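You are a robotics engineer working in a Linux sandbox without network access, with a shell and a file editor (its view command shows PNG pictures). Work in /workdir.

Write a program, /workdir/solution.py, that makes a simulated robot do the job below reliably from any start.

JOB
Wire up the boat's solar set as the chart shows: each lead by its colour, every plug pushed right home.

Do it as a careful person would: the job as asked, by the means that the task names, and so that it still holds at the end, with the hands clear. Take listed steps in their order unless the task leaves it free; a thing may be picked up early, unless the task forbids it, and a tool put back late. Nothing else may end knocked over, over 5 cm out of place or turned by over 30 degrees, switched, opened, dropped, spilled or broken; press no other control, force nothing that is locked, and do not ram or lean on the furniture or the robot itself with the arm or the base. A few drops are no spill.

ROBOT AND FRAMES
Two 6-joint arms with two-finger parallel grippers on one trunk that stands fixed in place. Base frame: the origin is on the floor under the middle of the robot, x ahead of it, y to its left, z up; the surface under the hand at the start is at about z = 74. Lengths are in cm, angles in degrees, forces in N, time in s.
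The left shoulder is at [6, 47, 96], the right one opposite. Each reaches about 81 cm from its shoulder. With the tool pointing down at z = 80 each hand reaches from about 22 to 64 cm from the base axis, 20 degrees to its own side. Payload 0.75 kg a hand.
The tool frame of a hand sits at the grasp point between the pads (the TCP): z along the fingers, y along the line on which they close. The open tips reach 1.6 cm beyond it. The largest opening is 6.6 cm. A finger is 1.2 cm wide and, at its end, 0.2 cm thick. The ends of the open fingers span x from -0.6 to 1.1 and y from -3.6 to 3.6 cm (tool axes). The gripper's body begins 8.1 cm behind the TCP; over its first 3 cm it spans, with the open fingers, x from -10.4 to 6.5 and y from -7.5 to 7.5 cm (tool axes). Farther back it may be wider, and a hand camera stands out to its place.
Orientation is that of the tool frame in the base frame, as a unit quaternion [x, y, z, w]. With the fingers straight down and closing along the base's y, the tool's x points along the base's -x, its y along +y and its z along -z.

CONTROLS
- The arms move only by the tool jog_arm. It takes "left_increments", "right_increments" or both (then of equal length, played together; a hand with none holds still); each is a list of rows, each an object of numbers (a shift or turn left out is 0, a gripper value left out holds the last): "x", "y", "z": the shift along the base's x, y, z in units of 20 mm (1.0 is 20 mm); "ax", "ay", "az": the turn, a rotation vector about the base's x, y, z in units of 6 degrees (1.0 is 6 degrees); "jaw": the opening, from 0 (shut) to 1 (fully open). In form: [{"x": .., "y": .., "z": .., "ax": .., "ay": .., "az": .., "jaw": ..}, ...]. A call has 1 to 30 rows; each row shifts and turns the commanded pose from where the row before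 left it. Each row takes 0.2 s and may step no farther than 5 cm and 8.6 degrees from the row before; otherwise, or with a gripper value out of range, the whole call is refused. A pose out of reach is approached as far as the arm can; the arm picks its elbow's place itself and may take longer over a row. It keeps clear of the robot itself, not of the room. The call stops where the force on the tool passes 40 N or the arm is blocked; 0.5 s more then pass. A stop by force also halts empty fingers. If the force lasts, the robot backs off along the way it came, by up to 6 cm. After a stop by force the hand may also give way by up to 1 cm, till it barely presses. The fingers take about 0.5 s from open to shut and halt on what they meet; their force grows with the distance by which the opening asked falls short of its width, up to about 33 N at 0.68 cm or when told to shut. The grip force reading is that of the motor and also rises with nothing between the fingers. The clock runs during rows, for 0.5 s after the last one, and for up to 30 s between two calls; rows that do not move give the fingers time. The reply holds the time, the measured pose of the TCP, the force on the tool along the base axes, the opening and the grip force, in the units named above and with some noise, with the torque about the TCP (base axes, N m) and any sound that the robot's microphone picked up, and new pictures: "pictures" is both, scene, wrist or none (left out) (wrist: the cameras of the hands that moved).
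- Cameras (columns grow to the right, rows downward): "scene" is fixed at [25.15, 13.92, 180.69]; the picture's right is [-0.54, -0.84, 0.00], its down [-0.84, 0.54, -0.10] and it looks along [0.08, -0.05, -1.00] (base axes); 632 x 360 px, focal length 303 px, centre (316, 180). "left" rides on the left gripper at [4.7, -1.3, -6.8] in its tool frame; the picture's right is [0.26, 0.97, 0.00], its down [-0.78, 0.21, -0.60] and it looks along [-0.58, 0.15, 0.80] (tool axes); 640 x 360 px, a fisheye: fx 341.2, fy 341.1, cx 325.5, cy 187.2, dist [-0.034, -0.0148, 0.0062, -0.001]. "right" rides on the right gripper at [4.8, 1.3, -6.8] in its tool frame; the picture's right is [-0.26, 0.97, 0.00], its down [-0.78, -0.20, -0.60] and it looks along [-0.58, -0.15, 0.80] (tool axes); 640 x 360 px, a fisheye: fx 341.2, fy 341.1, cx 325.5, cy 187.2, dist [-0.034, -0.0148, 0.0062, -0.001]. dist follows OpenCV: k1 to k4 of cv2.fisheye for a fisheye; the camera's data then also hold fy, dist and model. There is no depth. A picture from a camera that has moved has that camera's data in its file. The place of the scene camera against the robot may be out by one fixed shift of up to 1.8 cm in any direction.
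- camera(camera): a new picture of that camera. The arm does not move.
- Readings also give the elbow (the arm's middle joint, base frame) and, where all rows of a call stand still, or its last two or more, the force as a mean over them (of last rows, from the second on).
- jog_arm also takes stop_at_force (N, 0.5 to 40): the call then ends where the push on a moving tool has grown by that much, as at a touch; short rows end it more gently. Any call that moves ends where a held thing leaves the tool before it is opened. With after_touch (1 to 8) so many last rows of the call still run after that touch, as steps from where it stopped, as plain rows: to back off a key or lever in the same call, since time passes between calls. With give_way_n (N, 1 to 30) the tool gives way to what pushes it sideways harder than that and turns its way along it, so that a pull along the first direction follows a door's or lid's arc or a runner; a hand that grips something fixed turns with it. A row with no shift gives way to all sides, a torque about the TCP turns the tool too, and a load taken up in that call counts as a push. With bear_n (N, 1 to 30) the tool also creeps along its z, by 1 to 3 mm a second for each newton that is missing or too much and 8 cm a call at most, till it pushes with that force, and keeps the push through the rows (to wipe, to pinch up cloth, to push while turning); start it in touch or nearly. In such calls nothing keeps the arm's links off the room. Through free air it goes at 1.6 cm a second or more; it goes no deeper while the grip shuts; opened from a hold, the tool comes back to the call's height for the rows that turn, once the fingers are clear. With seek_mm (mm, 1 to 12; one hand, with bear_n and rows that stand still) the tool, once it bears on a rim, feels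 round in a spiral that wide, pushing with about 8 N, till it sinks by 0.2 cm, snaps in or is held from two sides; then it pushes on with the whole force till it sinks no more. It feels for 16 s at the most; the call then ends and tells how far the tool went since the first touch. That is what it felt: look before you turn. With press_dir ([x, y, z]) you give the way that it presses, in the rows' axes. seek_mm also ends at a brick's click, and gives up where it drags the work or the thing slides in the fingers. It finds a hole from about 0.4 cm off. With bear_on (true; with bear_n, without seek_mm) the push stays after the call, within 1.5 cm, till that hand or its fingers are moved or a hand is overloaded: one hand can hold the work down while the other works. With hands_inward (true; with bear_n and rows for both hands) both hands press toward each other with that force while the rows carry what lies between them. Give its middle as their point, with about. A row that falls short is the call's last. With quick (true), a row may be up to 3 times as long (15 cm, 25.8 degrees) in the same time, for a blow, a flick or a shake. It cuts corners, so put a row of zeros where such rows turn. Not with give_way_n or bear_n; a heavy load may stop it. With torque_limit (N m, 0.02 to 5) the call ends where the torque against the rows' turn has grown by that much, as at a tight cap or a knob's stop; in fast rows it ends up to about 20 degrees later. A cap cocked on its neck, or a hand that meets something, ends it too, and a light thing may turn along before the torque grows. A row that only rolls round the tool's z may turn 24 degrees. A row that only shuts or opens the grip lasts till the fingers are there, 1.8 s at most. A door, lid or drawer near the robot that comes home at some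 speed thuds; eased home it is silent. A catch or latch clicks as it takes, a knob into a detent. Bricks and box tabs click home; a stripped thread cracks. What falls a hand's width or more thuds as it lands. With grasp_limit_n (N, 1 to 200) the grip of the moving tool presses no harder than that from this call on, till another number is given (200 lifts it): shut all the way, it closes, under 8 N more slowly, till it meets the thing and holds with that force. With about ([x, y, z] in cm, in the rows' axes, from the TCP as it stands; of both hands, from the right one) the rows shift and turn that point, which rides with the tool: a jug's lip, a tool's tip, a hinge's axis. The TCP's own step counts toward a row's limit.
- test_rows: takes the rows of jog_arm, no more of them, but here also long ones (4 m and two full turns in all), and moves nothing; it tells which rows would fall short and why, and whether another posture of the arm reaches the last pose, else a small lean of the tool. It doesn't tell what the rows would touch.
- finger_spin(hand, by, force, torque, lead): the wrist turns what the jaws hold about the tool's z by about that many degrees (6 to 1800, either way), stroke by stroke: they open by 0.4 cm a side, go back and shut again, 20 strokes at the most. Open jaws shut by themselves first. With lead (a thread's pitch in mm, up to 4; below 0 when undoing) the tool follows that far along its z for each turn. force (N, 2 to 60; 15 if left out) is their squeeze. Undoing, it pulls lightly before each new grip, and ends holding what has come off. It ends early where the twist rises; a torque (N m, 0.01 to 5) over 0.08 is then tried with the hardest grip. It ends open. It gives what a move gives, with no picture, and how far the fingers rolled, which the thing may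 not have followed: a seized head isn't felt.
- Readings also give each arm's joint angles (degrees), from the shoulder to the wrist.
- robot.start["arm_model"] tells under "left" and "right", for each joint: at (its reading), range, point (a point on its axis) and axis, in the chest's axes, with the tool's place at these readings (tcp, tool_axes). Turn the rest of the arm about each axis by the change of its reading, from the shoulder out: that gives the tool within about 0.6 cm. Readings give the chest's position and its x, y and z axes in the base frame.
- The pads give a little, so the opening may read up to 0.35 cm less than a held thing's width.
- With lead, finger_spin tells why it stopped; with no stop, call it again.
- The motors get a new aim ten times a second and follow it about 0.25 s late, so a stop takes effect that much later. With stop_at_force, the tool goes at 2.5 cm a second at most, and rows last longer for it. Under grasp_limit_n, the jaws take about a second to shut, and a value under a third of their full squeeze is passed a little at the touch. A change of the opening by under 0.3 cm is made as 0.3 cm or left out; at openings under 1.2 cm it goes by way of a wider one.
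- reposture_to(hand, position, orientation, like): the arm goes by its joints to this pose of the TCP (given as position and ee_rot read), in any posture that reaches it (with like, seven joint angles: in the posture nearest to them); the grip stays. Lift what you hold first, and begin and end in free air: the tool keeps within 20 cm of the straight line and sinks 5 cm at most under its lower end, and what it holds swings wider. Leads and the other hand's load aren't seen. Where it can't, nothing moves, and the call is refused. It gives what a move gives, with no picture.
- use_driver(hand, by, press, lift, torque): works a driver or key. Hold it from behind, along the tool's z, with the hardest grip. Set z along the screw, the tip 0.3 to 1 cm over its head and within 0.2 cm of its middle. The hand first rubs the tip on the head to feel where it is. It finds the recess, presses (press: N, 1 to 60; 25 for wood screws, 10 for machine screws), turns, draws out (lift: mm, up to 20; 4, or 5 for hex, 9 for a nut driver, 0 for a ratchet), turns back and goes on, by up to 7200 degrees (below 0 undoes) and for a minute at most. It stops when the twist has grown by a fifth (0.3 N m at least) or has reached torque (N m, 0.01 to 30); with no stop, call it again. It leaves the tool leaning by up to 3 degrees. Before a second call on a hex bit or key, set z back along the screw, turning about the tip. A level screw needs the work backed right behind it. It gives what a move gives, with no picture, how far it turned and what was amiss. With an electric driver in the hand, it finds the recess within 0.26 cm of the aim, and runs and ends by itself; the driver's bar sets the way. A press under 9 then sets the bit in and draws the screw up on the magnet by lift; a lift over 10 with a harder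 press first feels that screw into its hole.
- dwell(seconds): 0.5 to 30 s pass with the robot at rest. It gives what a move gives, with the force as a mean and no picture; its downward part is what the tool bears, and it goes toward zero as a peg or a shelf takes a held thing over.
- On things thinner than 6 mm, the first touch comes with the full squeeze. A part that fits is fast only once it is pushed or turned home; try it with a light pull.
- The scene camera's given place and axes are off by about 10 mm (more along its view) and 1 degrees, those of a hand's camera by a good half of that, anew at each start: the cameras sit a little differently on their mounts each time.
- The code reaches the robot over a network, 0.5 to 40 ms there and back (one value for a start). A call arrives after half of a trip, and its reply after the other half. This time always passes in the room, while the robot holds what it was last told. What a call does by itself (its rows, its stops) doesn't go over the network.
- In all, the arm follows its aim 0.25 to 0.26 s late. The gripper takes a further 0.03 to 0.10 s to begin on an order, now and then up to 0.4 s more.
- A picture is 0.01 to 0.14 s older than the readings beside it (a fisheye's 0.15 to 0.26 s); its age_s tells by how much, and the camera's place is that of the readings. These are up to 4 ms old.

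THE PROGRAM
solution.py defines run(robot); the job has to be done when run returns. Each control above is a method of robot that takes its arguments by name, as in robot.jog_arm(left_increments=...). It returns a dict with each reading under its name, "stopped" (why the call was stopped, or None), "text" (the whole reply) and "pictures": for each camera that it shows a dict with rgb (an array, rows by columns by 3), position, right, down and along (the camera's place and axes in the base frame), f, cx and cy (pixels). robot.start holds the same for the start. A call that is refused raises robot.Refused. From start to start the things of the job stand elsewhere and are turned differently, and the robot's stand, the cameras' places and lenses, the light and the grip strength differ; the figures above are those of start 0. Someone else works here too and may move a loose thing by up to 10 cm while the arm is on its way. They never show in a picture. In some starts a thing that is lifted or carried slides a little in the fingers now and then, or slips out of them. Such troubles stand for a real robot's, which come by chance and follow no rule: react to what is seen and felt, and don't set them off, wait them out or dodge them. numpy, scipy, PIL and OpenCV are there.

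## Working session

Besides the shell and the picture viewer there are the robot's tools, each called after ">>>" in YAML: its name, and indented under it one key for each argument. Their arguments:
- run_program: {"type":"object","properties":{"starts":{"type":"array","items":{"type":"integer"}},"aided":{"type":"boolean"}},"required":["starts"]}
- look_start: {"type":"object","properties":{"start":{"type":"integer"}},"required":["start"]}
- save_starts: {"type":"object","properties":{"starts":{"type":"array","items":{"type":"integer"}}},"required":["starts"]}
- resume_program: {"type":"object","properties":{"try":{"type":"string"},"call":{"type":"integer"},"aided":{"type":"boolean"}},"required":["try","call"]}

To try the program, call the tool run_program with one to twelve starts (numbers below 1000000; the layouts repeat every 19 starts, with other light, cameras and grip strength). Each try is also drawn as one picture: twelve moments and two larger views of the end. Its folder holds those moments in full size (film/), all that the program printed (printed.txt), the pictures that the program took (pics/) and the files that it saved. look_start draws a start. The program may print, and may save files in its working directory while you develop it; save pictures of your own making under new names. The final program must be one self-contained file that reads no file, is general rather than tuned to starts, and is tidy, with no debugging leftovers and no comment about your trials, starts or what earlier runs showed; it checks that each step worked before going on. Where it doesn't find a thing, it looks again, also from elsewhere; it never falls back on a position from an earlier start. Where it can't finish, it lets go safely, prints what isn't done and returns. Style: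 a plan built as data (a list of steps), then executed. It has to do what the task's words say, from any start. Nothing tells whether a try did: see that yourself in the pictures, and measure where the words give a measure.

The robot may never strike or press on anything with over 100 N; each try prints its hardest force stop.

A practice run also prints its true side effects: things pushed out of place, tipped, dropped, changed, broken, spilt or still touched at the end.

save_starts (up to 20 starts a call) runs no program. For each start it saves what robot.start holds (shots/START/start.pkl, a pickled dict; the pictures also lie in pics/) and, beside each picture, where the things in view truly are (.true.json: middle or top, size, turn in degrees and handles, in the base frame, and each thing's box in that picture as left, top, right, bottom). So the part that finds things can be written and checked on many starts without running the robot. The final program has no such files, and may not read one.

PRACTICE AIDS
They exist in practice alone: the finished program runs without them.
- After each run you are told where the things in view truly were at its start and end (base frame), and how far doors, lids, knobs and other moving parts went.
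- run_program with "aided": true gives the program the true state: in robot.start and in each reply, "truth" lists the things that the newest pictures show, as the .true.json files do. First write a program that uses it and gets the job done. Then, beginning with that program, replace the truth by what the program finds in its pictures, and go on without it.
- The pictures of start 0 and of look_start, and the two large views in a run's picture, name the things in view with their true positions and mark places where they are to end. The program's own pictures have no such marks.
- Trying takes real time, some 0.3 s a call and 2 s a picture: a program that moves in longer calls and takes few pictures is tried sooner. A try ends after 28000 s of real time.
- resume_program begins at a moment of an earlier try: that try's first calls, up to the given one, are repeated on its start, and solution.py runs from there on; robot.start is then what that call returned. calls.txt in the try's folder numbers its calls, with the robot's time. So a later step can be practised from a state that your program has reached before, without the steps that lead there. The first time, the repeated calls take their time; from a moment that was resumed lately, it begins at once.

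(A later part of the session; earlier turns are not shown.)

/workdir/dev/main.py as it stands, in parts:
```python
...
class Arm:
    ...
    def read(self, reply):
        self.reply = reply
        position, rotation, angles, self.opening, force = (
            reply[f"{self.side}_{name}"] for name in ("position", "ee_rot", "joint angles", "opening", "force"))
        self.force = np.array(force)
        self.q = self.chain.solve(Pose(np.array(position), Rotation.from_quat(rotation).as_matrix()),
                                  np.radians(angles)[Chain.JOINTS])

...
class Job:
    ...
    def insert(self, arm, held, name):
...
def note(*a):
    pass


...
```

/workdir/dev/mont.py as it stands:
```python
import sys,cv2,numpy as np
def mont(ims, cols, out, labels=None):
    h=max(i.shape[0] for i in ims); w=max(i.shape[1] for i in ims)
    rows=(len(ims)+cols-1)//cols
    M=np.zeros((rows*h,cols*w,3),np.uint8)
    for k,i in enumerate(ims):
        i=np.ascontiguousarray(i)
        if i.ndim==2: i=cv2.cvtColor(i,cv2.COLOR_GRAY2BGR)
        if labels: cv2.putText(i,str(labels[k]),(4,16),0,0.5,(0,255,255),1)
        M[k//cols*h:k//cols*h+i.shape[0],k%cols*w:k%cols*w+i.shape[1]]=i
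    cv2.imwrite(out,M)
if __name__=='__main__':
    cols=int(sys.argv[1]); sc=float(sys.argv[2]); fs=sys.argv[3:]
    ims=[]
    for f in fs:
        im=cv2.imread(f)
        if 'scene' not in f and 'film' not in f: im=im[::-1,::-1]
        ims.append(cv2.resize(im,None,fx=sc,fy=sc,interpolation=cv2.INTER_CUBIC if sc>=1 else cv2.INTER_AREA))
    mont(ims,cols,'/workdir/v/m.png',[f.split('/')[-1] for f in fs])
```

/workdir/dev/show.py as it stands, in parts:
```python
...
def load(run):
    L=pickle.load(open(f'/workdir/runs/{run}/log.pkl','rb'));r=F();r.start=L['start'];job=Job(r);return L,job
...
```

```bash
cd /workdir; sed -n 680,1013p dev/main.py; cat dev/wrap.py; cat dev/summ.py
```

```text
    def still_loose(self, colour):
        return len(set(LEADS[colour].sockets) - self.filled)

    def note_plugs(self, colour, found):
        """Keep the likeliest of the plugs found and remembered; tell whether all of them are sure."""
        kept = []
        for plug, support in sorted(found + [(plug, 0.65) for plug in self.loose[colour]], key=lambda one: -one[1]):
            if len(kept) < self.still_loose(colour) and all(distance(plug, other) > 2 for other, _ in kept):
                kept.append((plug, support))
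        self.loose[colour] = [plug for plug, _ in kept]
        return sum(support > 0.7 for _, support in kept) == self.still_loose(colour)

    def forget(self, colour, plug):
        self.loose[colour] = [other for other in self.loose[colour] if distance(other, plug) > 2]

    def search(self, colour, around):
        """Sweep the table for a lead's loose plugs, the likeliest places first."""
        spots = [self.before_row(gap, left, 90).p for left in np.arange(-52, 50, 11.0) for gap in (15, 26)]
        spots = sorted((spot for spot in spots if abs(spot[1]) < 58), key=lambda spot: np.linalg.norm(spot + [9, 0, 0] - around))
        found = []
        for spot in spots[:12]:
            arm = self.arms[0] if spot[1] > 0 else self.arms[1]
            self.travel(arm, Pose(spot, tool_axes(0, 10)), opening=FULL_OPENING)
            found += find_plugs(self.look(arm)[0], colour, self.row)
            self.loose[colour] = []
            note('search', arm, spot, len(found))
            if self.note_plugs(colour, found):
                break
        if not found:
            raise Trouble(f"no loose {colour} plug is to be seen")

    def plug_for(self, name):
        """Of the lead's loose plugs, the one on this socket's side."""
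        towards = self.row.socket(name).p - self.row.socket(PARTNER[name]).p
        return max(self.loose[COLOUR_OF[name]], key=lambda plug: plug.p @ towards, default=None)

    # -------- choosing an order and a grip

    def cable_track(self, name):
        """Where the cable will hang from this socket, as far as the middle of its lead."""
        socket, other = self.row.socket(name), self.row.socket(PARTNER[name])
        share = np.linspace(0, 0.5, 20)[:, None]
        depth = 2 * BODY[0] + (60 - 0.9 * distance(other, socket)) * share * (1 - share)
        return socket.p - depth * socket.R[:, 0] + (other.p - socket.p) * share ** 2 * (3 - 2 * share)

    def best_order(self):
        """The sockets lead by lead, so that few cables come to hang over plugs still to be fetched."""
        plugs = {name: self.plug_for(name) for name in SOCKETS}
        overhang = {(one, later): closeness(self.cable_track(one), plugs[later]) if plugs[later] else 0
                    for one, later in permutations(SOCKETS, 2)}

        def bother(order):
            way = np.abs(np.diff([SOCKETS[name].left for name in ("transducer SIGNAL",) + order])).sum()
            return sum(overhang[pair] for pair in combinations(order, 2)) + way / 500
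        orders = (sum(pairs, ()) for leads in permutations(LEADS.values())
                  for pairs in product(*(permutations(lead.sockets) for lead in leads)))
        return min(orders, key=bother)

    def clearance(self, home, name):
        """How near the fingers come to a device's front when the tool stands at this pose."""
        edge = home.p + FINGER_FRONT @ home.R.T
        return self.row.gap(edge[edge[:, 2] < TABLE + SOCKETS[name].height]).min()

    def seating(self, arm, held, name):
        """The strain of bringing a held plug into a socket, and the roll about its pin that eases it most."""
        socket, options = self.row.socket(name), []
        for roll in -arm.sign * np.arange(0, 21, 5):
            home = compose(seated_pose(socket, roll), inverse(held))
            start = shifted(home, -(LEADS[COLOUR_OF[name]].pin + 3.5) * socket.R[:, 0])
            cramped = 40 * max(0.3 - self.clearance(home, name), 0)
            options.append((max(arm.strain(home), arm.strain(start)) + cramped + abs(roll) / 10, roll))
        return min(options)

    def choose_grip(self, plug, name, failed):
        """The easiest grip, and whether it serves for the socket too or only to lay the plug better."""
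        onward = {(arm, pitch): self.seating(arm, holding(pitch), name)[0]
                  for arm in self.arms for pitch in (PITCH, 18, 11)}
        by_stages = min(onward.values()) + 5 - 2 * len(failed)
        options = []
        for arm, pitch, roll in product(self.arms, (PITCH, 18, 11, 0), (0, -8, 8, -16, 16)):
            rest = onward.get((arm, pitch), np.inf)
            direct = rest < by_stages
            grip = Grip(arm, pitch, roll, 0.35 if failed and not direct else 0)
            grasp = grasp_pose(plug, grip)
            strain = max(arm.strain(grasp), arm.strain(viewpoint(grasp)))
            liking = (PITCH - pitch) / 14 + abs(roll) / 6 + failed.count(grip) / 2
            options.append((strain + liking + min(rest, by_stages), grip, direct))
        note('grip', name, plug, min(options, key=lambda option: option[0]))
        return min(options, key=lambda option: option[0])[1:]

    # -------- one plug

    def connect(self, name):
        """Fetch the plug that belongs in this socket and push it in."""
        colour, failed = COLOUR_OF[name], []
        around = self.before_row(9, SOCKETS[name].left, RESTING).p
        for _ in range(10):
            try:
                plug, grip, direct = self.approach(name, around, failed)
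                failed.append(grip)
                held = self.pick(grip, colour, plug)
                if direct:
                    self.insert(grip.arm, held, name)
                    return
                self.lay_down(grip, name)
                failed.clear()
            except Trouble as trouble:
                print(f"{colour} plug to {name}: {trouble}")
                around = self.working.pose.p
                self.recover(name)
        raise Trouble(f"the {colour} plug is not in {name}")

    def approach(self, name, around, failed):
        """Bring a hand over the plug, following it if it has been moved; gives plug and grip."""
        colour = COLOUR_OF[name]
        for _ in range(5):
            if len(self.loose[colour]) < self.still_loose(colour):
                self.search(colour, around)
            expected = self.plug_for(name)
            grip, direct = self.choose_grip(expected, name, failed)
            self.travel(grip.arm, viewpoint(grasp_pose(expected, grip)), opening=FULL_OPENING)
            view, _ = self.look(grip.arm)
            found = find_plugs(view, colour, self.row)
            self.forget(colour, expected)
            self.note_plugs(colour, found)
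            for plug, support in found:
                if distance(plug, expected) < 2.5 and angle_between(plug.R, expected.R) < 20:
                    note('hover', grip.arm, view, colour, plug, support)
                    return plug, grip, direct
            note('miss', grip.arm, view, colour, expected, 0)
            around = expected.p
        raise Trouble("the plug is not where it was seen")

    def pick(self, grip, colour, plug):
        """Take a plug off the table; gives its pose in the tool's frame."""
        arm, grasp = grip.arm, grasp_pose(plug, grip)
        arm.set_opening(0)    # come down shut and open over the plug, to part the cables that hang there
        arm.move(drawn_back(grasp, 5.5))
        arm.move(drawn_back(grasp, 2.0), step=1.5)
        arm.set_opening(3.2)
        view, _ = self.look(arm)
        plug, support = fit_plug(view, view.likeness(colour), plug, [0.3, 0.3, 0.05, 1, 1, 8])
        note('near', arm, view, colour, plug, support)
        if support < 0.4:
            raise Trouble("the plug is not under the fingers")
        grasp = grasp_pose(plug, grip)
        arm.move(drawn_back(grasp, 1.6), rest=2, opening=2.3)
        for gap in (0.9, 0.35, 0.0):
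            arm.move(drawn_back(grasp, gap), step=1)
        note('down', arm, grasp)
        if arm.pose.p[2] > grasp.p[2] + 0.35:
            raise Trouble("something lies under the fingers")
        held = compose(inverse(arm.pose), plug)
        arm.set_opening(0)
        note('shut', arm, grasp)
        self.check_grip(arm)
        self.forget(colour, plug)
        arm.move(drawn_back(arm.pose, 3), step=1)
        return Pose(held.p * [1, 0, 1], holding(grip.pitch).R)

    def check_grip(self, arm):
        if not 1.15 < arm.opening < 1.65:
            raise Trouble(f"the fingers stand {arm.opening:.1f} cm apart, so they hold no plug squarely")

    def find_held(self, view, colour, held):
        """Where the plug sits between the fingers now; it may have slid or tipped."""
        tool, likeness = view.arm.pose, view.likeness(colour)
        before = compose(tool, held)
        best, most = fit_plug(view, likeness, before, [0.1, 0.04, 0.05, 0.5, 0.5, 0.5])
        needed = most + 0.1
        for slide, drop, tip in product((0, -0.5, 0.5), (0, 0.4), (0, 12, -12)):
            guess = compose(before, Pose(np.array([slide, 0, -drop]), turn([0, np.radians(tip), 0])))
            plug, support = fit_plug(view, likeness, guess, [0.4, 0.04, 0.3, 0.5, 6, 0.5])
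            if support > max(most, needed):
                best, most = plug, support
        note('held', view.arm, view, colour, best, most)
        if most < 0.35:
            raise Trouble("the plug is not to be made out between the fingers")
        return compose(inverse(tool), best)

    def insert(self, arm, held, name):
        colour, as_taken = COLOUR_OF[name], held
        pin, socket = LEADS[colour].pin, self.row.socket(name)
        _, roll = self.seating(arm, held, name)
        home = compose(seated_pose(socket, roll), inverse(held))
        self.travel(arm, shifted(home, -(pin + 3.5) * socket.R[:, 0]), step=2)
        for nudge in ((0, 0, 0), (0, 0, 0), (0, 0, 0.2), (0, 0, -0.2)):
            for _ in range(3):
                arm.move(shifted(home, -(pin + 2.2) * socket.R[:, 0]), step=1, rest=2)
                self.check_grip(arm)
                view, rings = self.look(arm)
                held = self.find_held(view, colour, held)
                socket = self.row.socket(name)
                if name in rings:
                    socket = Pose(view.on_plane(rings[name], socket.p, socket.R[:, 0]), socket.R)
                home = compose(shifted(seated_pose(socket, roll), nudge), inverse(held))
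                slide, _, rise = (held.p - as_taken.p) @ as_taken.R
                if (slide > 0.6 or rise < -0.5 or angle_between(held.R, as_taken.R) > 14
                        or self.clearance(home, name) < 0.1 or arm.strain(home) > 5):
                    raise Trouble("the plug has slipped too far in the fingers")
                aside = np.linalg.norm(np.cross(home.p - arm.pose.p, socket.R[:, 0]))
                note('ring', arm, name, name in rings, socket, aside, angle_between(home.R, arm.pose.R), roll)
                if aside < 0.5 and angle_between(home.R, arm.pose.R) < 4:
                    break
            for gap in (1.4, 0.9, 0.5, 0.2):
                arm.move(shifted(home, -(pin + gap) * socket.R[:, 0]))
            note('mouth', arm, shifted(home, -(pin + 0.2) * socket.R[:, 0]))
            if self.push(arm, home, held, pin):
                self.filled.add(name)
                self.let_go(arm)
                return
            arm.move(arm.pose)
            arm.move(shifted(home, -(pin + 3) * socket.R[:, 0]), step=0.7)
        raise Trouble("the plug does not click in")

    def push(self, arm, home, held, pin):
        """Push a plug straight on into its socket, ever harder; tell whether it clicked."""
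        axis = compose(home, held).R[:, 0]
        force, left = 0, (home.p - arm.pose.p) @ axis
        while force <= 32:
            arm.press(shifted(home, (0.25 - left) * axis), held.p, axis, force)
            before, left = left, (home.p - arm.pose.p) @ axis
            note('push', arm, home, force)
            if "snap" in arm.reply["text"]:
                return True
            if before - left < 0.12:
                force += 4
            if force > 16 and left > pin - 0.4 or left < -0.6 or arm.opening < 1.15:
                break
        return False

    def let_go(self, arm):
        """Take the load off, open a little and draw the fingers out."""
        arm.move(arm.pose)
        arm.set_opening(2.6)
        arm.move(drawn_back(arm.pose, 4.5), step=1.5)

    def lay_down(self, grip, name):
        """Lay the held plug on a free place in front of its socket."""
        arm, here = grip.arm, grip.arm.pose
        taken = [plug.p for plugs in self.loose.values() for plug in plugs]
        taken += [point for other in self.filled for point in self.cable_track(other)]
        options = []
        for gap, aside in product((7, 10, 13), range(-15, 16, 3)):
            spot = self.before_row(gap, SOCKETS[name].left + aside, RESTING)
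            strain = arm.strain(grasp_pose(spot, grip))
            options.append((strain + 4 * closeness(taken, spot) + (gap + abs(aside)) / 6, spot))
        _, spot = min(options, key=lambda option: option[0])
        note('lay', arm, spot.p)
        grasp = grasp_pose(spot, grip)
        arm.move(drawn_back(here, 0, max(LEADS[COLOUR_OF[name]].pin + 4 - self.row.gap(here.p), 0)), step=1)
        self.travel(arm, drawn_back(grasp, 3), step=2)
        arm.move(drawn_back(grasp, 0.2), step=1)
        self.let_go(arm)
        self.loose[COLOUR_OF[name]].insert(0, spot)

    def recover(self, name):
        """Get the working hand empty and up, whatever went wrong."""
        arm = self.working
        try:
            if arm.shut and arm.opening > 0.25 and arm.pose.p[2] > TABLE + 3:
                pitch = np.degrees(np.arcsin(arm.pose.R[:, 2] @ unit(np.cross(arm.pose.R[:, 1], UP))))
                self.lay_down(Grip(arm, np.clip(pitch, 0, PITCH), 0, 0), name)
                return
        except Trouble as trouble:
            print(f"Laying the plug down: {trouble}")
        arm.set_opening(2.6)
        arm.move(drawn_back(arm.pose, 4.5), step=1.5)

    def secure(self, name):
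        """Make sure that a plug is right home, and put it in anew if it is not there."""
        if name in self.filled and not self.press_home(name):
            print(f"The {COLOUR_OF[name]} plug has come out of {name}.")
            self.filled.remove(name)
        if name not in self.filled:
            self.connect(name)

    def press_home(self, name):
        """Take a plug again in its socket and press till it gives no more; tell whether it was there."""
        socket, options = self.row.socket(name), []
        for arm, pitch in product(self.arms, (PITCH, 18, 11)):
            strain, roll = self.seating(arm, holding(pitch), name)
            options.append((strain + (PITCH - pitch) / 14, arm, holding(pitch), roll))
        _, arm, held, roll = min(options, key=lambda option: option[0])
        axis, out = socket.R[:, 0], 0
        for _ in range(4):
            grasp = compose(shifted(seated_pose(socket, roll), -out * axis), inverse(held))
            self.travel(arm, drawn_back(grasp, 3.5), opening=2.6)
            for gap in (1.8, 0.6, 0.0):
                arm.move(drawn_back(grasp, gap), step=1)
            arm.set_opening(0)
            note('shut', arm, grasp)
            taken, there = arm.pose, arm.opening > 1.15
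            for force in (8, 16) if there else ():
                arm.press(shifted(arm.pose, 0.25 * axis), held.p, axis, force)
                note('push', arm, grasp, force)
            given = (arm.pose.p - taken.p) @ axis
            self.let_go(arm)
            if there and out == 0 and given < 0.15:
                break
            out = 0 if there else out + 1.5
            if out > LEADS[COLOUR_OF[name]].pin:
                return False
        return True

    def clear(self):
        self.park(self.working)


def make_plan(job):
    order = job.best_order()
    return ([("connect", name) for name in order]
            + [("secure", name) for name in sorted(order, key=lambda name: SOCKETS[name].left * -np.sign(SOCKETS[order[-1]].left))]
            + [("clear",)])


def note(*a):
    pass


def run(robot):
    job = Job(robot)
    try:
        job.survey()
    except Trouble as trouble:
        print(f"Nothing is wired: {trouble}.")
        return
    for action, *details in make_plan(job):
        note('step', action, details)
        try:
            getattr(job, action)(*details)
        except Trouble as trouble:
            print(f"Not done: {trouble}.")
import sys,pickle,time,traceback,copy
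import numpy as np
import main
from main import *
np.set_printoptions(suppress=True,linewidth=200,precision=2)
class Rec:
    def __init__(s,robot): s.r=robot;s.start=robot.start;s.Refused=robot.Refused;s.calls=[];s.truth=[]
    def __getattr__(s,n):
        def f(**kw):
            r=getattr(s.r,n)(**kw);s.calls.append((n,kw,r))
            if r.get('pictures'): s.truth=r.get('truth',[])
            x=[x for x in r['text'].split('\n') if 'heard' in x or 'out of reach' in x]
            if r.get('stopped') or [y for y in x if 'snap' not in y]: s.say('   !! call',len(s.calls),r.get('stopped'),x)
            return r
        return f
    def say(s,*a): s.out.write(' '.join(map(str,a))+'\n');s.out.flush()
def snap(j):
    return dict(place=copy.copy(j.row.place),filled=copy.deepcopy(j.filled),loose={c:[tuple(p) for p in v] for c,v in j.loose.items()},working=j.working and j.working.side,
        arms=[dict(errors=a.errors.copy(),fingertips=a.fingertips,lag=a.lag.copy(),sag=a.sag.copy(),aim=a.aim.copy(),shut=a.shut,mount=tuple(a.mount),sight=list(j.row.sightings[a])) for a in j.arms])
def restore(j,s):
    j.row.place=s['place'];j.filled=s['filled'] if isinstance(s['filled'],type(j.filled)) else dict.fromkeys(s['filled'],0.);j.loose={c:[Pose(*p) for p in v] for c,v in s['loose'].items()}
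    for a,d in zip(j.arms,s['arms']):
        a.errors,a.fingertips,a.lag,a.sag,a.aim,a.mount=d['errors'],d['fingertips'],d['lag'],d['sag'],d['aim'],Pose(*d['mount']);j.row.sightings[a]=d['sight']
        a.shut=d.get('shut',False)
        if a.side==s['working']: j.working=a
def run(robot,resume=None,script=None):
    states={}
    rec=Rec(robot);rec.out=open('notes.txt','w');ev=[];say=rec.say;J=[];t0=time.time()
    init=Job.__init__
    def ini(s,r):
        init(s,r);J.append(s)
        if resume: restore(s,pickle.load(open('/workdir/runs/%s/states.pkl'%resume[0],'rb'))[resume[1]])
    Job.__init__=ini
    def note(tag,*a):
        n=len(rec.calls)
        if tag=='found': return
        if tag=='step':
            say('==',n,'%.0fs'%(time.time()-t0),*a)
            j=J[0];states[n+(resume[1] if resume else 0)]=snap(j)
            if j.row.place is not None and len(states)==1:
                say('row',j.row.place,{c:[(p.p[:2].round(0).tolist(),round(heading_of(p))) for p in v] for c,v in j.loose.items()})
                for arm in j.arms: m=j.row.misses(arm,arm.errors,j.row.place);say(np.degrees(arm.errors[:6]),arm.errors[6:9],np.degrees(arm.errors[9:]),'n',len(j.row.sightings[arm]),'tips',m[12:16],'rms %.2f'%m[16:].std())
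            return
        arm=a[0]
        if tag=='grip':
            c,g,d=a[2];say(' ',n,'grip',a[1].p[:2].round(1),round(heading_of(a[1])),g.arm.side[0],g[1:],'direct' if d else 'RELAY','%.1f'%c)
        elif tag in('hover','near','held','seated','miss'):
            view,colour,plug,sup=a[1:5]
            T=[t for t in rec.truth if t['name']==colour+' plug'];s=''
            t=min(T,key=lambda t:np.linalg.norm(t['centre']-plug.p)) if T else None
            if t: s='err %s yaw %.0f tilt %.0f (true %s %d %d)'%((plug.p+plug.R[:,0]*(LEADS[colour].pin-1)/2-t['centre']).round(2),(heading_of(plug)-t['yaw']-90+90)%180-90,np.degrees(np.arcsin(plug.R[2,0]))-t['tilt']+90,t['centre'],t['yaw']+90,t['tilt']-90)
            h=compose(inverse(arm.pose),plug)
            say(' ',n,tag,arm.side[0],'sup %.2f'%sup,s,*((h.p,np.degrees(turn_vector(tool_axes(0,0)@h.R)).round(1)) if tag=='held' else a[5:]))
            ev.append(dict(tag=tag,n=n,side=arm.side,colour=colour,plug=tuple(plug),sup=sup,q=view.q,errors=arm.errors.copy(),place=J[0].row.place.copy(),truth=t))
        elif tag in('down','shut','mouth','push'):
            g=a[1];say(' ',n,tag,arm.pose.p-g.p,np.degrees(turn_vector(arm.pose.R@g.R.T)).round(1),'f',arm.force,'op',arm.opening,*a[2:],'SNAP' if 'snap' in arm.reply['text'] else '')
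        elif tag=='ring':
            say(' ',n,tag,a[1],a[2],a[3].p-J[0].row.socket(a[1]).p,'aside %.2f ang %.1f roll %d'%a[4:7],'strain %.1f'%arm.strain(arm.pose))
        else: say(' ',n,tag,arm.side[0],*a[1:])
    main.note=note
    main.print=lambda *a:(say('PRINT',len(rec.calls),*a),print(len(rec.calls),*a))
    try: script(Job(rec)) if script else main.run(rec)
    except Exception: print(traceback.format_exc()[-1500:])
    finally:
        Job.__init__=init
        print('calls',len(rec.calls),'filled',len(J[0].filled),'row',J[0].row.place)
        pickle.dump(states,open('states.pkl','wb'))
        pickle.dump(dict(start=rec.start,calls=rec.calls,ev=ev),open('log.pkl','wb'))
import sys,re,numpy as np
for run in sys.argv[1:]:
    T=open(f'/workdir/runs/{run}/notes.txt').read().split('\n');g=lambda tag:[l for l in T if re.match(r'\s+\d+ '+tag+' ',l)]
    sup=lambda tag:sorted(float(re.search(r'sup (\S+)',l)[1]) for l in g(tag))
    vec=lambda l:np.array(re.findall(r'\[([^\]]*)\]',l)[0].split(),float)
    print('##',run,'snapF',[l.split()[-2] for l in T if 'SNAP' in l],'miss',len(g('miss')),'search',len(g('search')),'noring',sum(' False ' in l for l in g('ring')),'/',len(g('ring')))
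    print('   min sup near',sup('near')[:2],'held',sup('held')[:2],'down',np.abs([vec(l) for l in g('down')]).max(0),'mouth',np.abs([vec(l) for l in g('mouth')]).max(0),'hover',sup('hover')[:2])
    for l in T:
        if re.search('!!|PRINT|RELAY| lay ',l): print('  ',l[:170])
```

```bash
cd /workdir; cat > dev/build.py <<'E'
import re
s=open('/workdir/dev/main.py').read()
s=s.replace('def note(*a):\n    pass\n\n\n','')
s=''.join(l for l in s.splitlines(True) if not re.match(r"\s*note\('",l))
assert 'note(' not in s
open('/workdir/solution.py','w').write(s)
E
cat > dev/stub.sh <<'E'
echo "import sys; sys.path.insert(0,'/workdir/dev'); from wrap import run" > /workdir/solution.py
E
python3 dev/build.py; python3 -c "import ast;ast.parse(open('solution.py').read())"; wc solution.py; ls runs; sed -n '/^== 20[0-9]/,/^== 2[5-9][0-9]/p' runs/015_start7/notes.txt | head -50; grep -n "== " runs/015_start7/notes.txt | head -12
```

```text
  993  5649 48068 solution.py
002_start3
003_start0
004_start0
004_start9
005_start0
006_start0
007_start0
008_start0
009_start0
009_start9
010_start0
011_start9
012_start9
013_start13
013_start15
013_start4
013_start5
014_start5
015_start11
015_start12
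015_start16
015_start17
015_start18
015_start7
== 205 621s connect ['controller LOAD B']
  205 grip [34.8 -7.8] 19 r (25.0, 0, 0) direct 1.8
  208 miss r sup 0.00 err [-3.04 -1.68  0.03] yaw -2 tilt -0 (true [37.8, -6.1, 74.7] 21 0)
  208 grip [37.3 -6.2] 21 r (25.0, 0, 0) direct 1.9
  210 hover r sup 0.84 err [-0.52 -0.11  0.02] yaw 0 tilt -0 (true [37.8, -6.1, 74.7] 21 0)
  215 near r sup 0.86 err [-0.42 -0.07 -0.03] yaw -1 tilt -1 (true [37.8, -6.1, 74.7] 21 0)
  219 down [0.04 0.64 0.85] [ 0.6 -0.9  0.5] f [-10.1  -7.5  18.6] op 2.26 
PRINT 219 blue plug to controller LOAD B: something lies under the fingers
  221 grip [37.3 -6.2] 21 r (25.0, 0, 0) direct 2.4
  223 miss r sup 0.00 err [-1.22 -1.91  0.02] yaw -45 tilt -0 (true [38.5, -4.3, 74.7] 66 0)
  223 grip [38.  -4.3] 65 r (25.0, 0, 0) direct 2.3
  225 hover r sup 0.90 err [-0.34 -0.25  0.01] yaw -1 tilt -0 (true [38.5, -4.3, 74.7] 66 0)
  230 near r sup 1.00 err [-0.32 -0.17 -0.05] yaw -1 tilt -1 (true [38.5, -4.3, 74.7] 66 0)
  234 down [-0.14 -0.    0.02] [-0.4 -0.1  0.4] f [-3.  -3.1  1. ] op 2.3 
  235 shut [-0.13  0.12 -0.01] [-0.3 -0.5  0.2] f [-1.6 -2.7  2. ] op 1.4 
  240 held r sup 0.94 err [-0.37  0.03 -0.05] yaw 0 tilt -0 (true [50.4, -3.2, 78.5] 0 0) [ 0.44 -0.02  1.38] [-0.2 25.  -0. ]
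  240 ring controller LOAD B True [-0.    0.03 -0.03] aside 0.08 ang 0.2 roll 15 strain 0.0
  244 mouth [ 0.01  0.1  -0.01] [-0.1 -0.1  0.1] f [-3.7 -4.8  0.9] op 1.4 
  245 push [-0.99 -0.02 -0.01] [-0.1 -0.   0.1] f [-5.4 -4.5  0.7] op 1.4 0 
  246 push [-0.88 -0.02 -0.02] [-0.2  0.1  0.2] f [-7.3 -6.5  2.7] op 1.4 0 
  247 push [-0.67 -0.03  0.01] [-0.4  0.4  0.3] f [-11.4  -6.9   2.6] op 1.4 4 
  248 push [-0.64 -0.03  0.01] [-0.4  0.7  0.1] f [-14.4  -9.6   4.3] op 1.4 4 
  249 push [-0.41 -0.04 -0.02] [-0.4  0.3  0.2] f [-19.6 -10.3   5. ] op 1.4 8 
  250 push [-0.37 -0.03 -0.02] [-0.5  0.3  0.2] f [-20.1 -12.1   6.6] op 1.4 8 
  251 push [-0.02 -0.03  0.01] [-0.2  0.2  0.2] f [-14.   -1.7   1.7] op 1.4 12 SNAP
== 254 741s connect ['battery pack OUT']
1:== 27 106s connect ['transducer SIGNAL']
25:== 63 194s connect ['fish finder SONAR']
48:== 103 307s connect ['aerator POWER']
64:== 135 406s connect ['controller LOAD A']
83:== 171 521s connect ['fish finder POWER']
100:== 205 621s connect ['controller LOAD B']
125:== 254 741s connect ['battery pack OUT']
143:== 289 845s connect ['controller BATTERY']
160:== 322 937s connect ['controller PANEL']
177:== 355 1036s connect ['solar panel OUT']
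196:== 393 1148s secure ['solar panel OUT']
203:== 413 1184s secure ['battery pack OUT']
```

>>> run_program:
  starts: [1]

```text
start 1: the program ran to its end; ended at 561 s after 501 calls; force stops 0; side effects: none; picture: runs/016_start1/film.png
truly, at the start (base frame, cm): yellow lead middle [31.0, 46.0, 74.3]; yellow plug middle [41.6, 51.7, 74.7], turned -79.0 degrees; yellow plug middle [43.0, 44.6, 74.7], turned -79.0 degrees; red lead middle [28.2, 23.1, 74.3]; red plug middle [38.6, 29.1, 74.7], turned -78.0 degrees; red plug middle [40.2, 22.1, 74.7], turned -78.0 degrees; green lead middle [37.4, 15.7, 74.3]; green plug middle [49.2, 20.8, 74.7], turned -97.0 degrees; green plug middle [48.3, 13.6, 74.7], turned -97.0 degrees; blue lead middle [33.1, -2.9, 74.3]; blue plug middle [43.8, 2.5, 74.7], turned -79.0 degrees; blue plug middle [45.1, -4.5, 74.7], turned -80.0 degrees; grey lead middle [27.8, -14.9, 74.3]; grey plug middle [40.8, -16.1, 74.7], turned -110.0 degrees; grey plug middle [38.1, -22.8, 74.7], turned -112.0 degrees
truly, at the end (base frame, cm): yellow lead middle [42.9, 34.4, 76.2]; yellow plug middle [53.5, 45.5, 78.5], turned -90.0 degrees; yellow plug middle [53.5, 23.5, 78.5], turned -90.0 degrees; red lead middle [42.5, 26.2, 76.0]; red plug middle [53.5, 34.2, 78.5], turned -90.0 degrees; red plug middle [53.5, 18.0, 78.5], turned -90.0 degrees; green lead middle [42.6, 3.0, 76.3]; green plug middle [53.5, 12.4, 78.5], turned -90.0 degrees; green plug middle [53.5, -1.8, 78.5], turned -89.0 degrees; blue lead middle [42.5, -2.1, 76.1]; blue plug middle [53.5, 6.9, 78.5], turned -89.0 degrees; blue plug middle [53.5, -10.8, 78.5], turned -90.0 degrees; grey lead middle [42.3, -21.7, 76.1]; grey plug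 middle [54.5, -16.4, 78.5], turned -90.0 degrees; grey plug middle [54.5, -26.5, 78.5], turned -90.0 degrees
```

View /workdir/runs/016_start1/film.png

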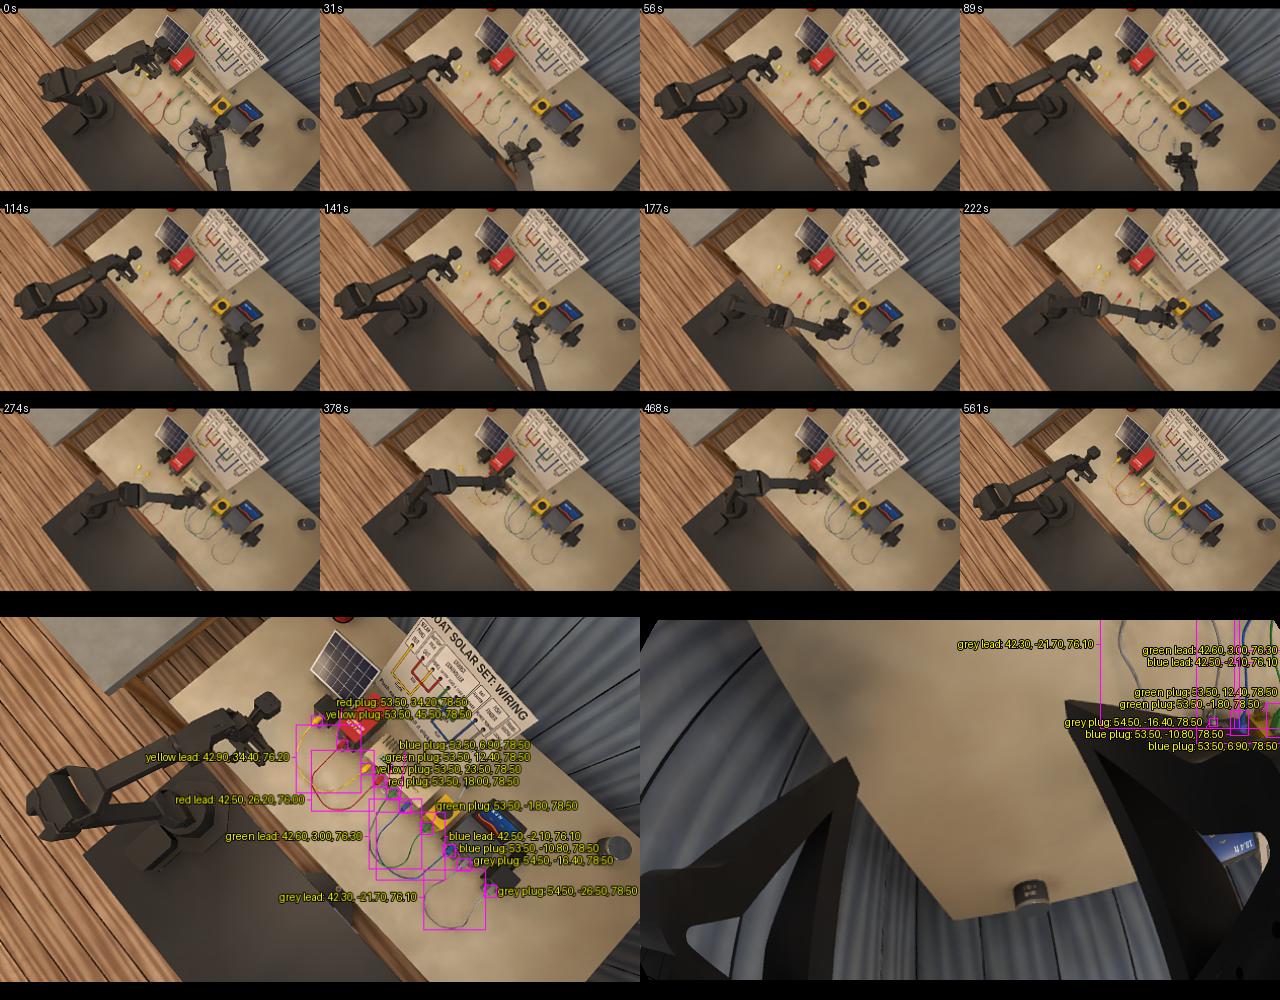

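```bash
cd /workdir; cat runs/016_start1/printed.txt; cp solution.py dev/old/solution_016.py; cat dev/show.py; ls runs/015_start7/pics | head -50 | tr '\n' ' '
```

```text
import sys,pickle,cv2,numpy as np
sys.path.insert(0,'/workdir/dev')
from main import *
from mont import mont
class F: pass
def load(run):
    L=pickle.load(open(f'/workdir/runs/{run}/log.pkl','rb'));r=F();r.start=L['start'];job=Job(r);return L,job
def view_of(L,job,e):
    arm=job.arms[e['side']=='right'];arm.errors=e['errors'];arm.q=e['q'];job.row.place=e['place']
    return View(arm,L['calls'][e['n']-1][2]['pictures'][e['side']]['rgb'])
def draw(v,plug,sc=1,crop=None):
    im=cv2.resize(np.uint8(v.rgb[...,::-1]),None,fx=sc,fy=sc,interpolation=cv2.INTER_CUBIC)
    if plug is not None:
        for p in v.pixels(outline(plug,v.camera.p)[0]): cv2.circle(im,tuple(((p+.5)*sc-.5).round().astype(int).tolist()),1,(255,0,255),-1)
    if crop: im=im[crop[1]*sc:crop[3]*sc,crop[0]*sc:crop[2]*sc]
    return im[::-1,::-1]
if __name__=='__main__':
    ims=[];lab=[]
    for a in sys.argv[2:]:
        if 'start' in a: L,job=load(a);E={e['n']:e for e in L['ev']};run=a;continue
        n=int(a)
        while not L['calls'][n-1][2].get('pictures'): n-=1
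        a=str(n);lab.append(run+' '+a)
        if n in E: ims.append(draw(view_of(L,job,E[n]),Pose(*E[n]['plug'])))
        else: ims.append(list(L['calls'][n-1][2]['pictures'].values())[0]['rgb'][::-1,::-1,::-1])
    mont(ims,int(sys.argv[1]),'/workdir/v/m.png',lab)
000_left.json 000_left.png 000_right.json 000_right.png 000_scene.json 000_scene.png 005_left.json 005_left.png 007_left.json 007_left.png 009_left.json 009_left.png 013_left.json 013_left.png 016_left.json 016_left.png 020_right.json 020_right.png 022_right.json 022_right.png 025_right.json 025_right.png 028_right.json 028_right.png 032_right.json 032_right.png 035_right.json 035_right.png 041_right.json 041_right.png 053_right.json 053_right.png 078_right.json 078_right.png 082_right.json 082_right.png 088_right.json 088_right.png 100_right.json 100_right.png 125_right.json 125_right.png 131_right.json 131_right.png 143_right.json 143_right.png 163_left.json 163_left.png 165_left.json 165_left.png 
```

```bash
cd /workdir; python3 dev/show.py 2 015_start7 208 210 215 223; python3 - <<'E'
import pickle
L=pickle.load(open('/workdir/runs/015_start7/log.pkl','rb'))
for i in range(208,224):
    n,kw,r=L['calls'][i]
    print(i+1,n,r['time'],r['right_position'],r['right_force'],r['right_opening'],r['right_grip_force'])
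print(L['calls'][218][2]['text'])
E
```

```text
209 jog_arm 245.8 [32.65, -7.9, 81.72] [-2.6, -3.0, 0.5] 6.6 0.0Traceback (most recent call last):
  File "<stdin>", line 5, in <module>
KeyError: 'time'
```

View /workdir/v/m.png

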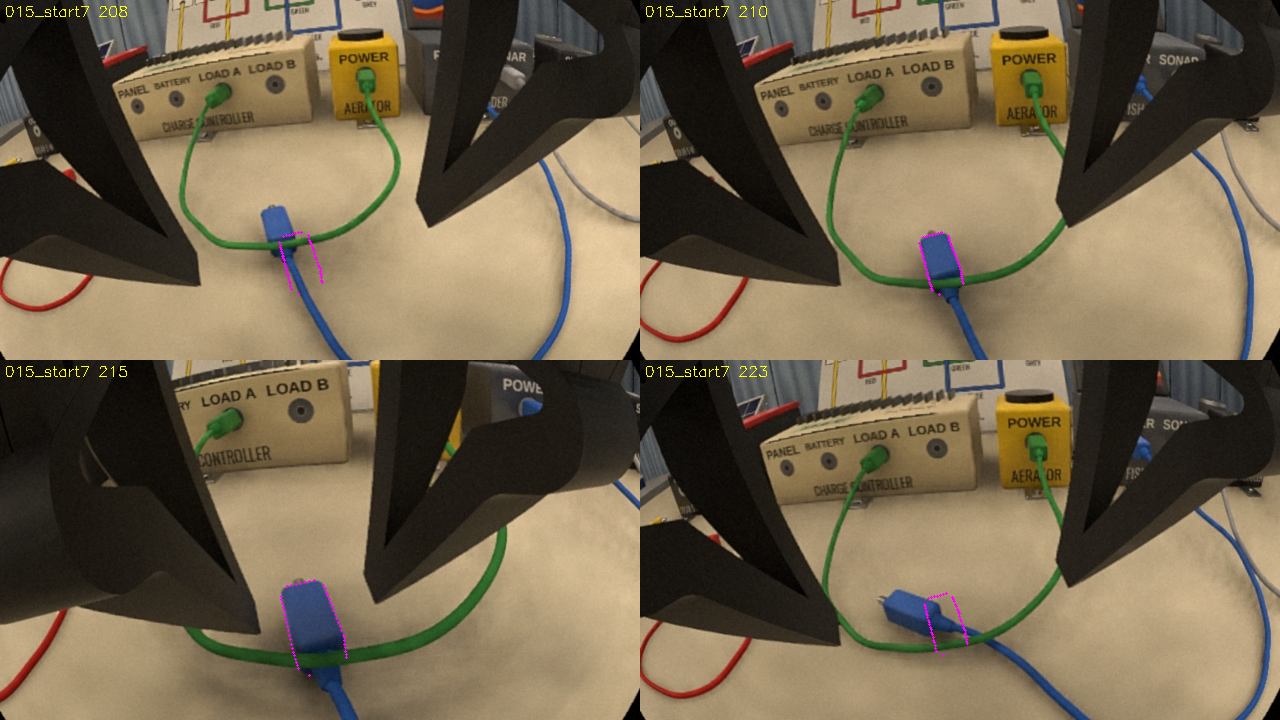

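```bash
cd /workdir; python3 - <<'E'
import pickle,glob,re,numpy as np
np.set_printoptions(suppress=True,precision=2,linewidth=200)
for run in sorted(glob.glob('runs/01[35]_*')):
    T=open(run+'/notes.txt').read().split('\n')
    H=[np.array(re.findall(r'\[([^\]]*)\]',l)[2].split()+re.findall(r'\[([^\]]*)\]',l)[3].split(),float) for l in T if ' held ' in l and 'true' in l]
    H=np.array(H);print(run,len(H),'x',H[:,0].min(),H[:,0].max(),'z',H[:,2].min(),H[:,2].max(),'pitch',np.unique(H[:,4].round()))
    L=pickle.load(open(run+'/log.pkl','rb'))
    # lead jumps
    last={t['name']:(0,np.array(t['centre'])) for t in L['start'].get('truth',[]) if 'lead' in t['name']}
    steps=[(int(l.split()[1]),l.split('[')[-1]) for l in T if l.startswith('==')]
    import sys;sys.path.insert(0,'dev');from main import COLOUR_OF
    first={}
    for n,s in steps:
        nm=s.strip("']")
        if nm in COLOUR_OF: first.setdefault(COLOUR_OF[nm],n)
    for i,(n,kw,r) in enumerate(L['calls']):
        if r.get('pictures'):
            for t in r.get('truth',[]):
                if 'lead' in t['name']:
                    c=np.array(t['centre']);k=t['name']
                    if k in last and np.linalg.norm(c-last[k][1])>1.5 and i<first[k.split()[0]]+5: print('    ',k,'moved',last[k][0],'->',i+1,last[k][1],c)
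                    last[k]=(i+1,c)
E
```

```text
runs/013_start13 11 x 0.51 0.73 z 0.99 1.36 pitch [11. 18. 25. 27.]
     yellow lead moved 140 -> 150 [25.3 19.  74.4] [28.6 20.1 74.6]
     grey lead moved 247 -> 257 [ 29.7 -33.8  74.4] [ 29.9 -32.3  74.4]
     grey lead moved 281 -> 291 [ 30.  -32.   74.4] [ 31.9 -30.2  75. ]
     grey lead moved 291 -> 310 [ 31.9 -30.2  75. ] [ 33.6 -30.   75. ]
runs/013_start15 10 x 0.4 0.66 z 1.03 1.66 pitch [11. 18. 23. 25.]
runs/013_start4 10 x 0.48 0.69 z 0.99 1.31 pitch [11. 18. 25.]
runs/013_start5 14 x 0.58 0.73 z 1.12 1.44 pitch [11. 18. 25.]
runs/015_start11 10 x 0.15 0.61 z 1.18 1.34 pitch [11. 25.]
runs/015_start12 10 x 0.04 0.6 z 1.08 1.31 pitch [11. 18. 25.]
runs/015_start16 10 x 0.2 0.68 z 1.15 1.41 pitch [11. 18. 25.]
runs/015_start17 11 x 0.17 0.6 z 1.01 1.4 pitch [18. 24. 25. 34.]
     yellow lead moved 253 -> 263 [32.  38.7 74.4] [32.5 35.7 74.4]
     yellow lead moved 289 -> 299 [32.9 34.8 74.4] [35.7 33.4 74.8]
     yellow lead moved 299 -> 318 [35.7 33.4 74.8] [37.3 33.3 74.8]
runs/015_start18 10 x 0.06 0.65 z 1.1 1.35 pitch [11. 18. 25.]
     blue lead moved 35 -> 45 [ 30.3 -28.9  74.4] [ 31.2 -30.1  74.4]
     red lead moved 109 -> 119 [31.9  8.6 74.4] [33.3  6.8 74.4]
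     red lead moved 145 -> 154 [33.6  6.5 74.4] [35.7  5.2 75.1]
runs/015_start7 10 x 0.32 0.55 z 1.12 1.38 pitch [18. 25.]
```

```bash
cd /workdir; grep -h "tips" runs/01[35]_*/notes.txt | cut -c1-150; python3 - <<'E'
import glob,re,numpy as np
G=[]
for run in sorted(glob.glob('runs/015_*')):
    T=open(run+'/notes.txt').read()
    T=T[T.index('secure'):].split('\n')
    vec=lambda l,i=0:np.array(re.findall(r'\[([^\]]*)\]',l)[i].split(),float)
    g=[];f=[];n=0
    for i,l in enumerate(T):
        if ' shut ' in l:
            n+=1
            if ' push ' in T[i+2]: g.append(round(vec(T[i+2])[0]-vec(l)[0],2));f.append(round(np.linalg.norm(vec(T[i+2],2))))
    print(run,n,g,f)
E
```

```text
[-0.1  -0.27  0.14 -0.01  0.72 -1.02] [ 1.59 -0.74 -0.62] [-0.38  0.26 -0.13] n 37 tips [-0.46 -0.12  0.31  0.02] rms 0.42
[ 0.07 -0.15  0.16  0.95 -0.56 -0.71] [ 0.5   0.01 -0.41] [-0.16 -0.79 -0.13] n 31 tips [ 0.1  -0.04 -0.02 -0.08] rms 0.27
[ 1.11  0.31 -0.25 -2.82 -1.38  1.47] [-0.8  0.1  0.3] [-0.5   0.31 -0.42] n 25 tips [-0.02  0.08  0.03 -0.09] rms 0.17
[-0.21 -0.11 -0.19  0.87 -0.75  5.11] [-0.55  0.04 -0.37] [ 0.23  0.11 -0.07] n 20 tips [-0.09  0.13  0.1  -0.12] rms 0.21
[-0.97 -0.19  0.06  1.21  1.55  3.81] [-0.32  0.42  1.02] [-0.08  0.01  0.46] n 27 tips [-0.12 -0.24  0.1   0.19] rms 0.34
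[ 0.59 -0.03  0.05 -0.03 -1.31 -3.78] [-0.48 -0.27  0.57] [-0.6  -0.39  0.28] n 23 tips [ 0.05 -0.16 -0.08  0.14] rms 0.42
[-0.32 -0.25 -0.01  2.77 -1.01 -1.24] [-0.54  0.06  0.17] [ 0.2  -0.08  0.54] n 24 tips [-0.22 -0.21 -0.09  0.13] rms 0.56
[-2.28  0.45 -0.34  4.47  3.   -1.3 ] [-0.27 -0.44  0.54] [ 0.53 -1.21 -0.05] n 21 tips [ 0.02 -0.09  0.15 -0.16] rms 0.57
[-0.79 -0.16  0.16  1.78  0.07 -0.73] [ 0.24  0.   -0.38] [-0.36 -0.28 -0.08] n 21 tips [ 0.08  0.04 -0.2  -0.1 ] rms 0.41
[-0.39 -0.1  -0.12  1.93 -0.86  0.85] [-0.4   0.18 -0.23] [ 0.2   0.08 -0.46] n 31 tips [-0.07  0.15  0.19 -0.22] rms 0.26
[-0.25 -0.3   0.2  -0.28  0.08  3.07] [ 0.16 -0.12 -0.63] [-0.33  0.26  0.03] n 19 tips [-0.2  -0.11  0.24  0.14] rms 0.32
[ 0.94  0.04 -0.24 -1.05 -1.43 -0.06] [-0.24 -0.44  0.01] [0.51 0.32 0.22] n 31 tips [-0.04 -0.04 -0.06  0.08] rms 0.31
[ 0.07  0.03 -0.07  0.78 -0.11 -1.91] [-0.1   0.29  0.23] [ 0.16 -0.62 -0.07] n 26 tips [ 0.15  0.07 -0.12 -0.1 ] rms 0.23
[ 1.47  0.18 -0.2  -4.53  0.14  0.83] [ 0.9  -0.04 -0.16] [-0.5  -0.73 -0.19] n 23 tips [ 0.08  0.02 -0.15 -0.06] rms 0.29
[-0.25 -0.08  0.03 -0.94  0.07  5.69] [ 0.87 -0.27 -0.48] [-0.11  0.19 -0.08] n 34 tips [-0.26 -0.19  0.24  0.12] rms 0.30
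[-0.05  0.19 -0.44  2.07 -2.43  2.95] [ 0.62  0.09 -0.28] [-0.13  0.29  0.26] n 25 tips [ 0.15 -0.04 -0.14  0.11] rms 0.35
[-0.15  0.09 -0.01  0.99 -0.82  3.79] [ 0.73 -0.53  0.27] [ 0.   -0.29 -0.05] n 34 tips [ 0.01 -0.13 -0.23 -0.12] rms 0.44
[-1.01  0.15 -0.44  2.21  0.51 -3.  ] [ 0.27  0.14 -0.24] [ 0.15 -0.3   0.21] n 23 tips [-0.16 -0.1   0.25 -0.02] rms 0.28
[-0.54 -0.3   0.26  1.7   1.08  2.24] [-0.25 -0.05  0.16] [-0.01 -0.14 -0.22] n 21 tips [-0.08 -0.    0.02 -0.03] rms 0.33
[ 0.   -0.43  0.45  0.35  0.5   0.9 ] [-0.64 -0.32 -0.33] [-0.71  0.69  0.13] n 28 tips [-0.3   0.06  0.25 -0.07] rms 0.41
runs/015_start11 10 [np.float64(0.05), np.float64(0.04), np.float64(0.06), np.float64(0.08), np.float64(0.06), np.float64(0.09), np.float64(0.03), np.float64(0.14), np.float64(0.02), np.float64(0.08)] [29, 27, 30, 28, 17, 30, 23, 25, 24, 28]
runs/015_start12 11 [np.float64(0.08), np.float64(0.06), np.float64(0.17), np.float64(0.07), np.float64(0.05), np.float64(0.08), np.float64(0.05), np.float64(0.05), np.float64(0.04), np.float64(0.07), np.float64(0.14)] [29, 28, 28, 28, 22, 25, 28, 26, 28, 26, 30]
runs/015_start16 11 [np.float64(0.09), np.float64(0.03), np.float64(0.04), np.float64(0.03), np.float64(0.05), np.float64(0.1), np.float64(0.08), np.float64(0.07), np.float64(0.06), np.float64(0.19), np.float64(0.06)] [27, 26, 27, 23, 28, 28, 26, 28, 28, 27, 30]
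runs/015_start17 10 [np.float64(0.13), np.float64(0.1), np.float64(0.05), np.float64(0.05), np.float64(0.05), np.float64(0.03), np.float64(0.04), np.float64(0.05), np.float64(0.14), np.float64(0.11)] [27, 28, 25, 24, 23, 23, 26, 27, 30, 29]
runs/015_start18 10 [np.float64(0.04), np.float64(0.06), np.float64(0.05), np.float64(0.02), np.float64(0.05), np.float64(0.07), np.float64(0.01), np.float64(0.1), np.float64(0.08), np.float64(0.07)] [20, 26, 23, 24, 28, 28, 28, 31, 27, 28]
runs/015_start7 11 [np.float64(0.15), np.float64(0.11), np.float64(0.05), np.float64(0.06), np.float64(0.05), np.float64(0.13), np.float64(0.05), np.float64(0.08), np.float64(0.06), np.float64(0.08), np.float64(0.06)] [28, 30, 28, 27, 26, 35, 27, 23, 26, 23, 26]
```

```bash
cd /workdir; cp dev/main.py dev/old/main2.py; cat dev/t_grip.py; python3 - <<'E'
import pickle,numpy as np
L=pickle.load(open('/workdir/runs/015_start7/log.pkl','rb'))
print(L['start']['arm_model']['left']['range'])
print(L['calls'][250][2]['text']); print(L['calls'][250][2].keys())
E
```

```text
import sys,time,json
sys.path.insert(0,'/workdir/dev')
from show import *
import main
L,job=load('009_start9')
for s in range(19):
    P={}
    for cam in ('scene','left','right'):
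        d=json.load(open(f'shots/{s}/pics/000_{cam}.true.json'))
        for t in (d if isinstance(d,list) else d.get('things',d)):
            if 'plug' in t['name']: P.setdefault(t['name'][:-5],{})[round(t['centre'][1])]=Pose(np.array(t['centre']),level(t['yaw']+90))
    job.loose={c:list(v.values()) for c,v in P.items()};A=np.array([p.p for v in job.loose.values() for p in v])
    job.row.place=np.array([max(A[:,0].max()+5,48),A[:,1].mean()+4,0]);t0=time.time();order=job.best_order();t1=time.time();out=[]
    for n in order:
        rec=[];main.note=lambda *a:rec.append(a[3][0])
        g,d=job.choose_grip(job.plug_for(n),n,[]);out.append('%s/%s:%s%d%s%s=%.0f'%(COLOUR_OF[n][:3],n.split()[-1][:3],g.arm.side[0],g.pitch,'%+d'%g.roll if g.roll else '','' if d else 'RELAY',rec[0]))
    print(s,job.row.place[:2].round(0),' '.join(out),'%.1f %.1f'%(t1-t0,(time.time()-t1)/10))
[[-175.0, 175.0], [-104.0, 70.0], [0.0, 0.0], [2.0, 178.0], [-175.0, 175.0], [-105.0, 126.0], [-175.0, 175.0]]
time: 291.3
left_position: [32.29, 43.98, 99.67]
left_ee_rot: [0.029, 0.994, 0.005, 0.106]
left_force: [0.1, 0.2, -0.4]
left_torque: [0.0, 0.0, 0.02]
left_opening: 6.6
left_grip_force: 0.1
left_joint angles: [8.0, -24.4, 0.0, 127.1, -2.1, 65.4, 5.3]
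left_elbow: [-0.9, 48.01, 125.79]
right_position: [53.18, -3.28, 79.69]
right_ee_rot: [0.013, 0.967, 0.129, 0.219]
right_force: [-14.0, -1.7, 1.7]
right_torque: [-0.17, 0.25, 0.04]
right_opening: 1.4
right_grip_force: 24.3
right_joint angles: [45.2, 52.7, 0.0, 61.7, -12.4, 37.8, 54.6]
right_elbow: [25.42, -27.49, 109.39]
right joints allow a turn about the tool's z of: [120.0, -230.0]
chest position: [-0.04, -0.01, 96.01]
chest axes: [[1.0, 0.0, 0.0003], [0.0, 1.0, 0.0], [-0.0003, 0.0, 1.0]]
heard: snap
dict_keys(['stopped', 'text', 'time', 'left_position', 'left_ee_rot', 'left_force', 'left_torque', 'left_opening', 'left_grip_force', 'left_joint angles', 'left_elbow', 'right_position', 'right_ee_rot', 'right_force', 'right_torque', 'right_opening', 'right_grip_force', 'right_joint angles', 'right_elbow', "right joints allow a turn about the tool's z of", 'chest position', 'chest axes', 'heard', 'truth', 'pictures'])
```

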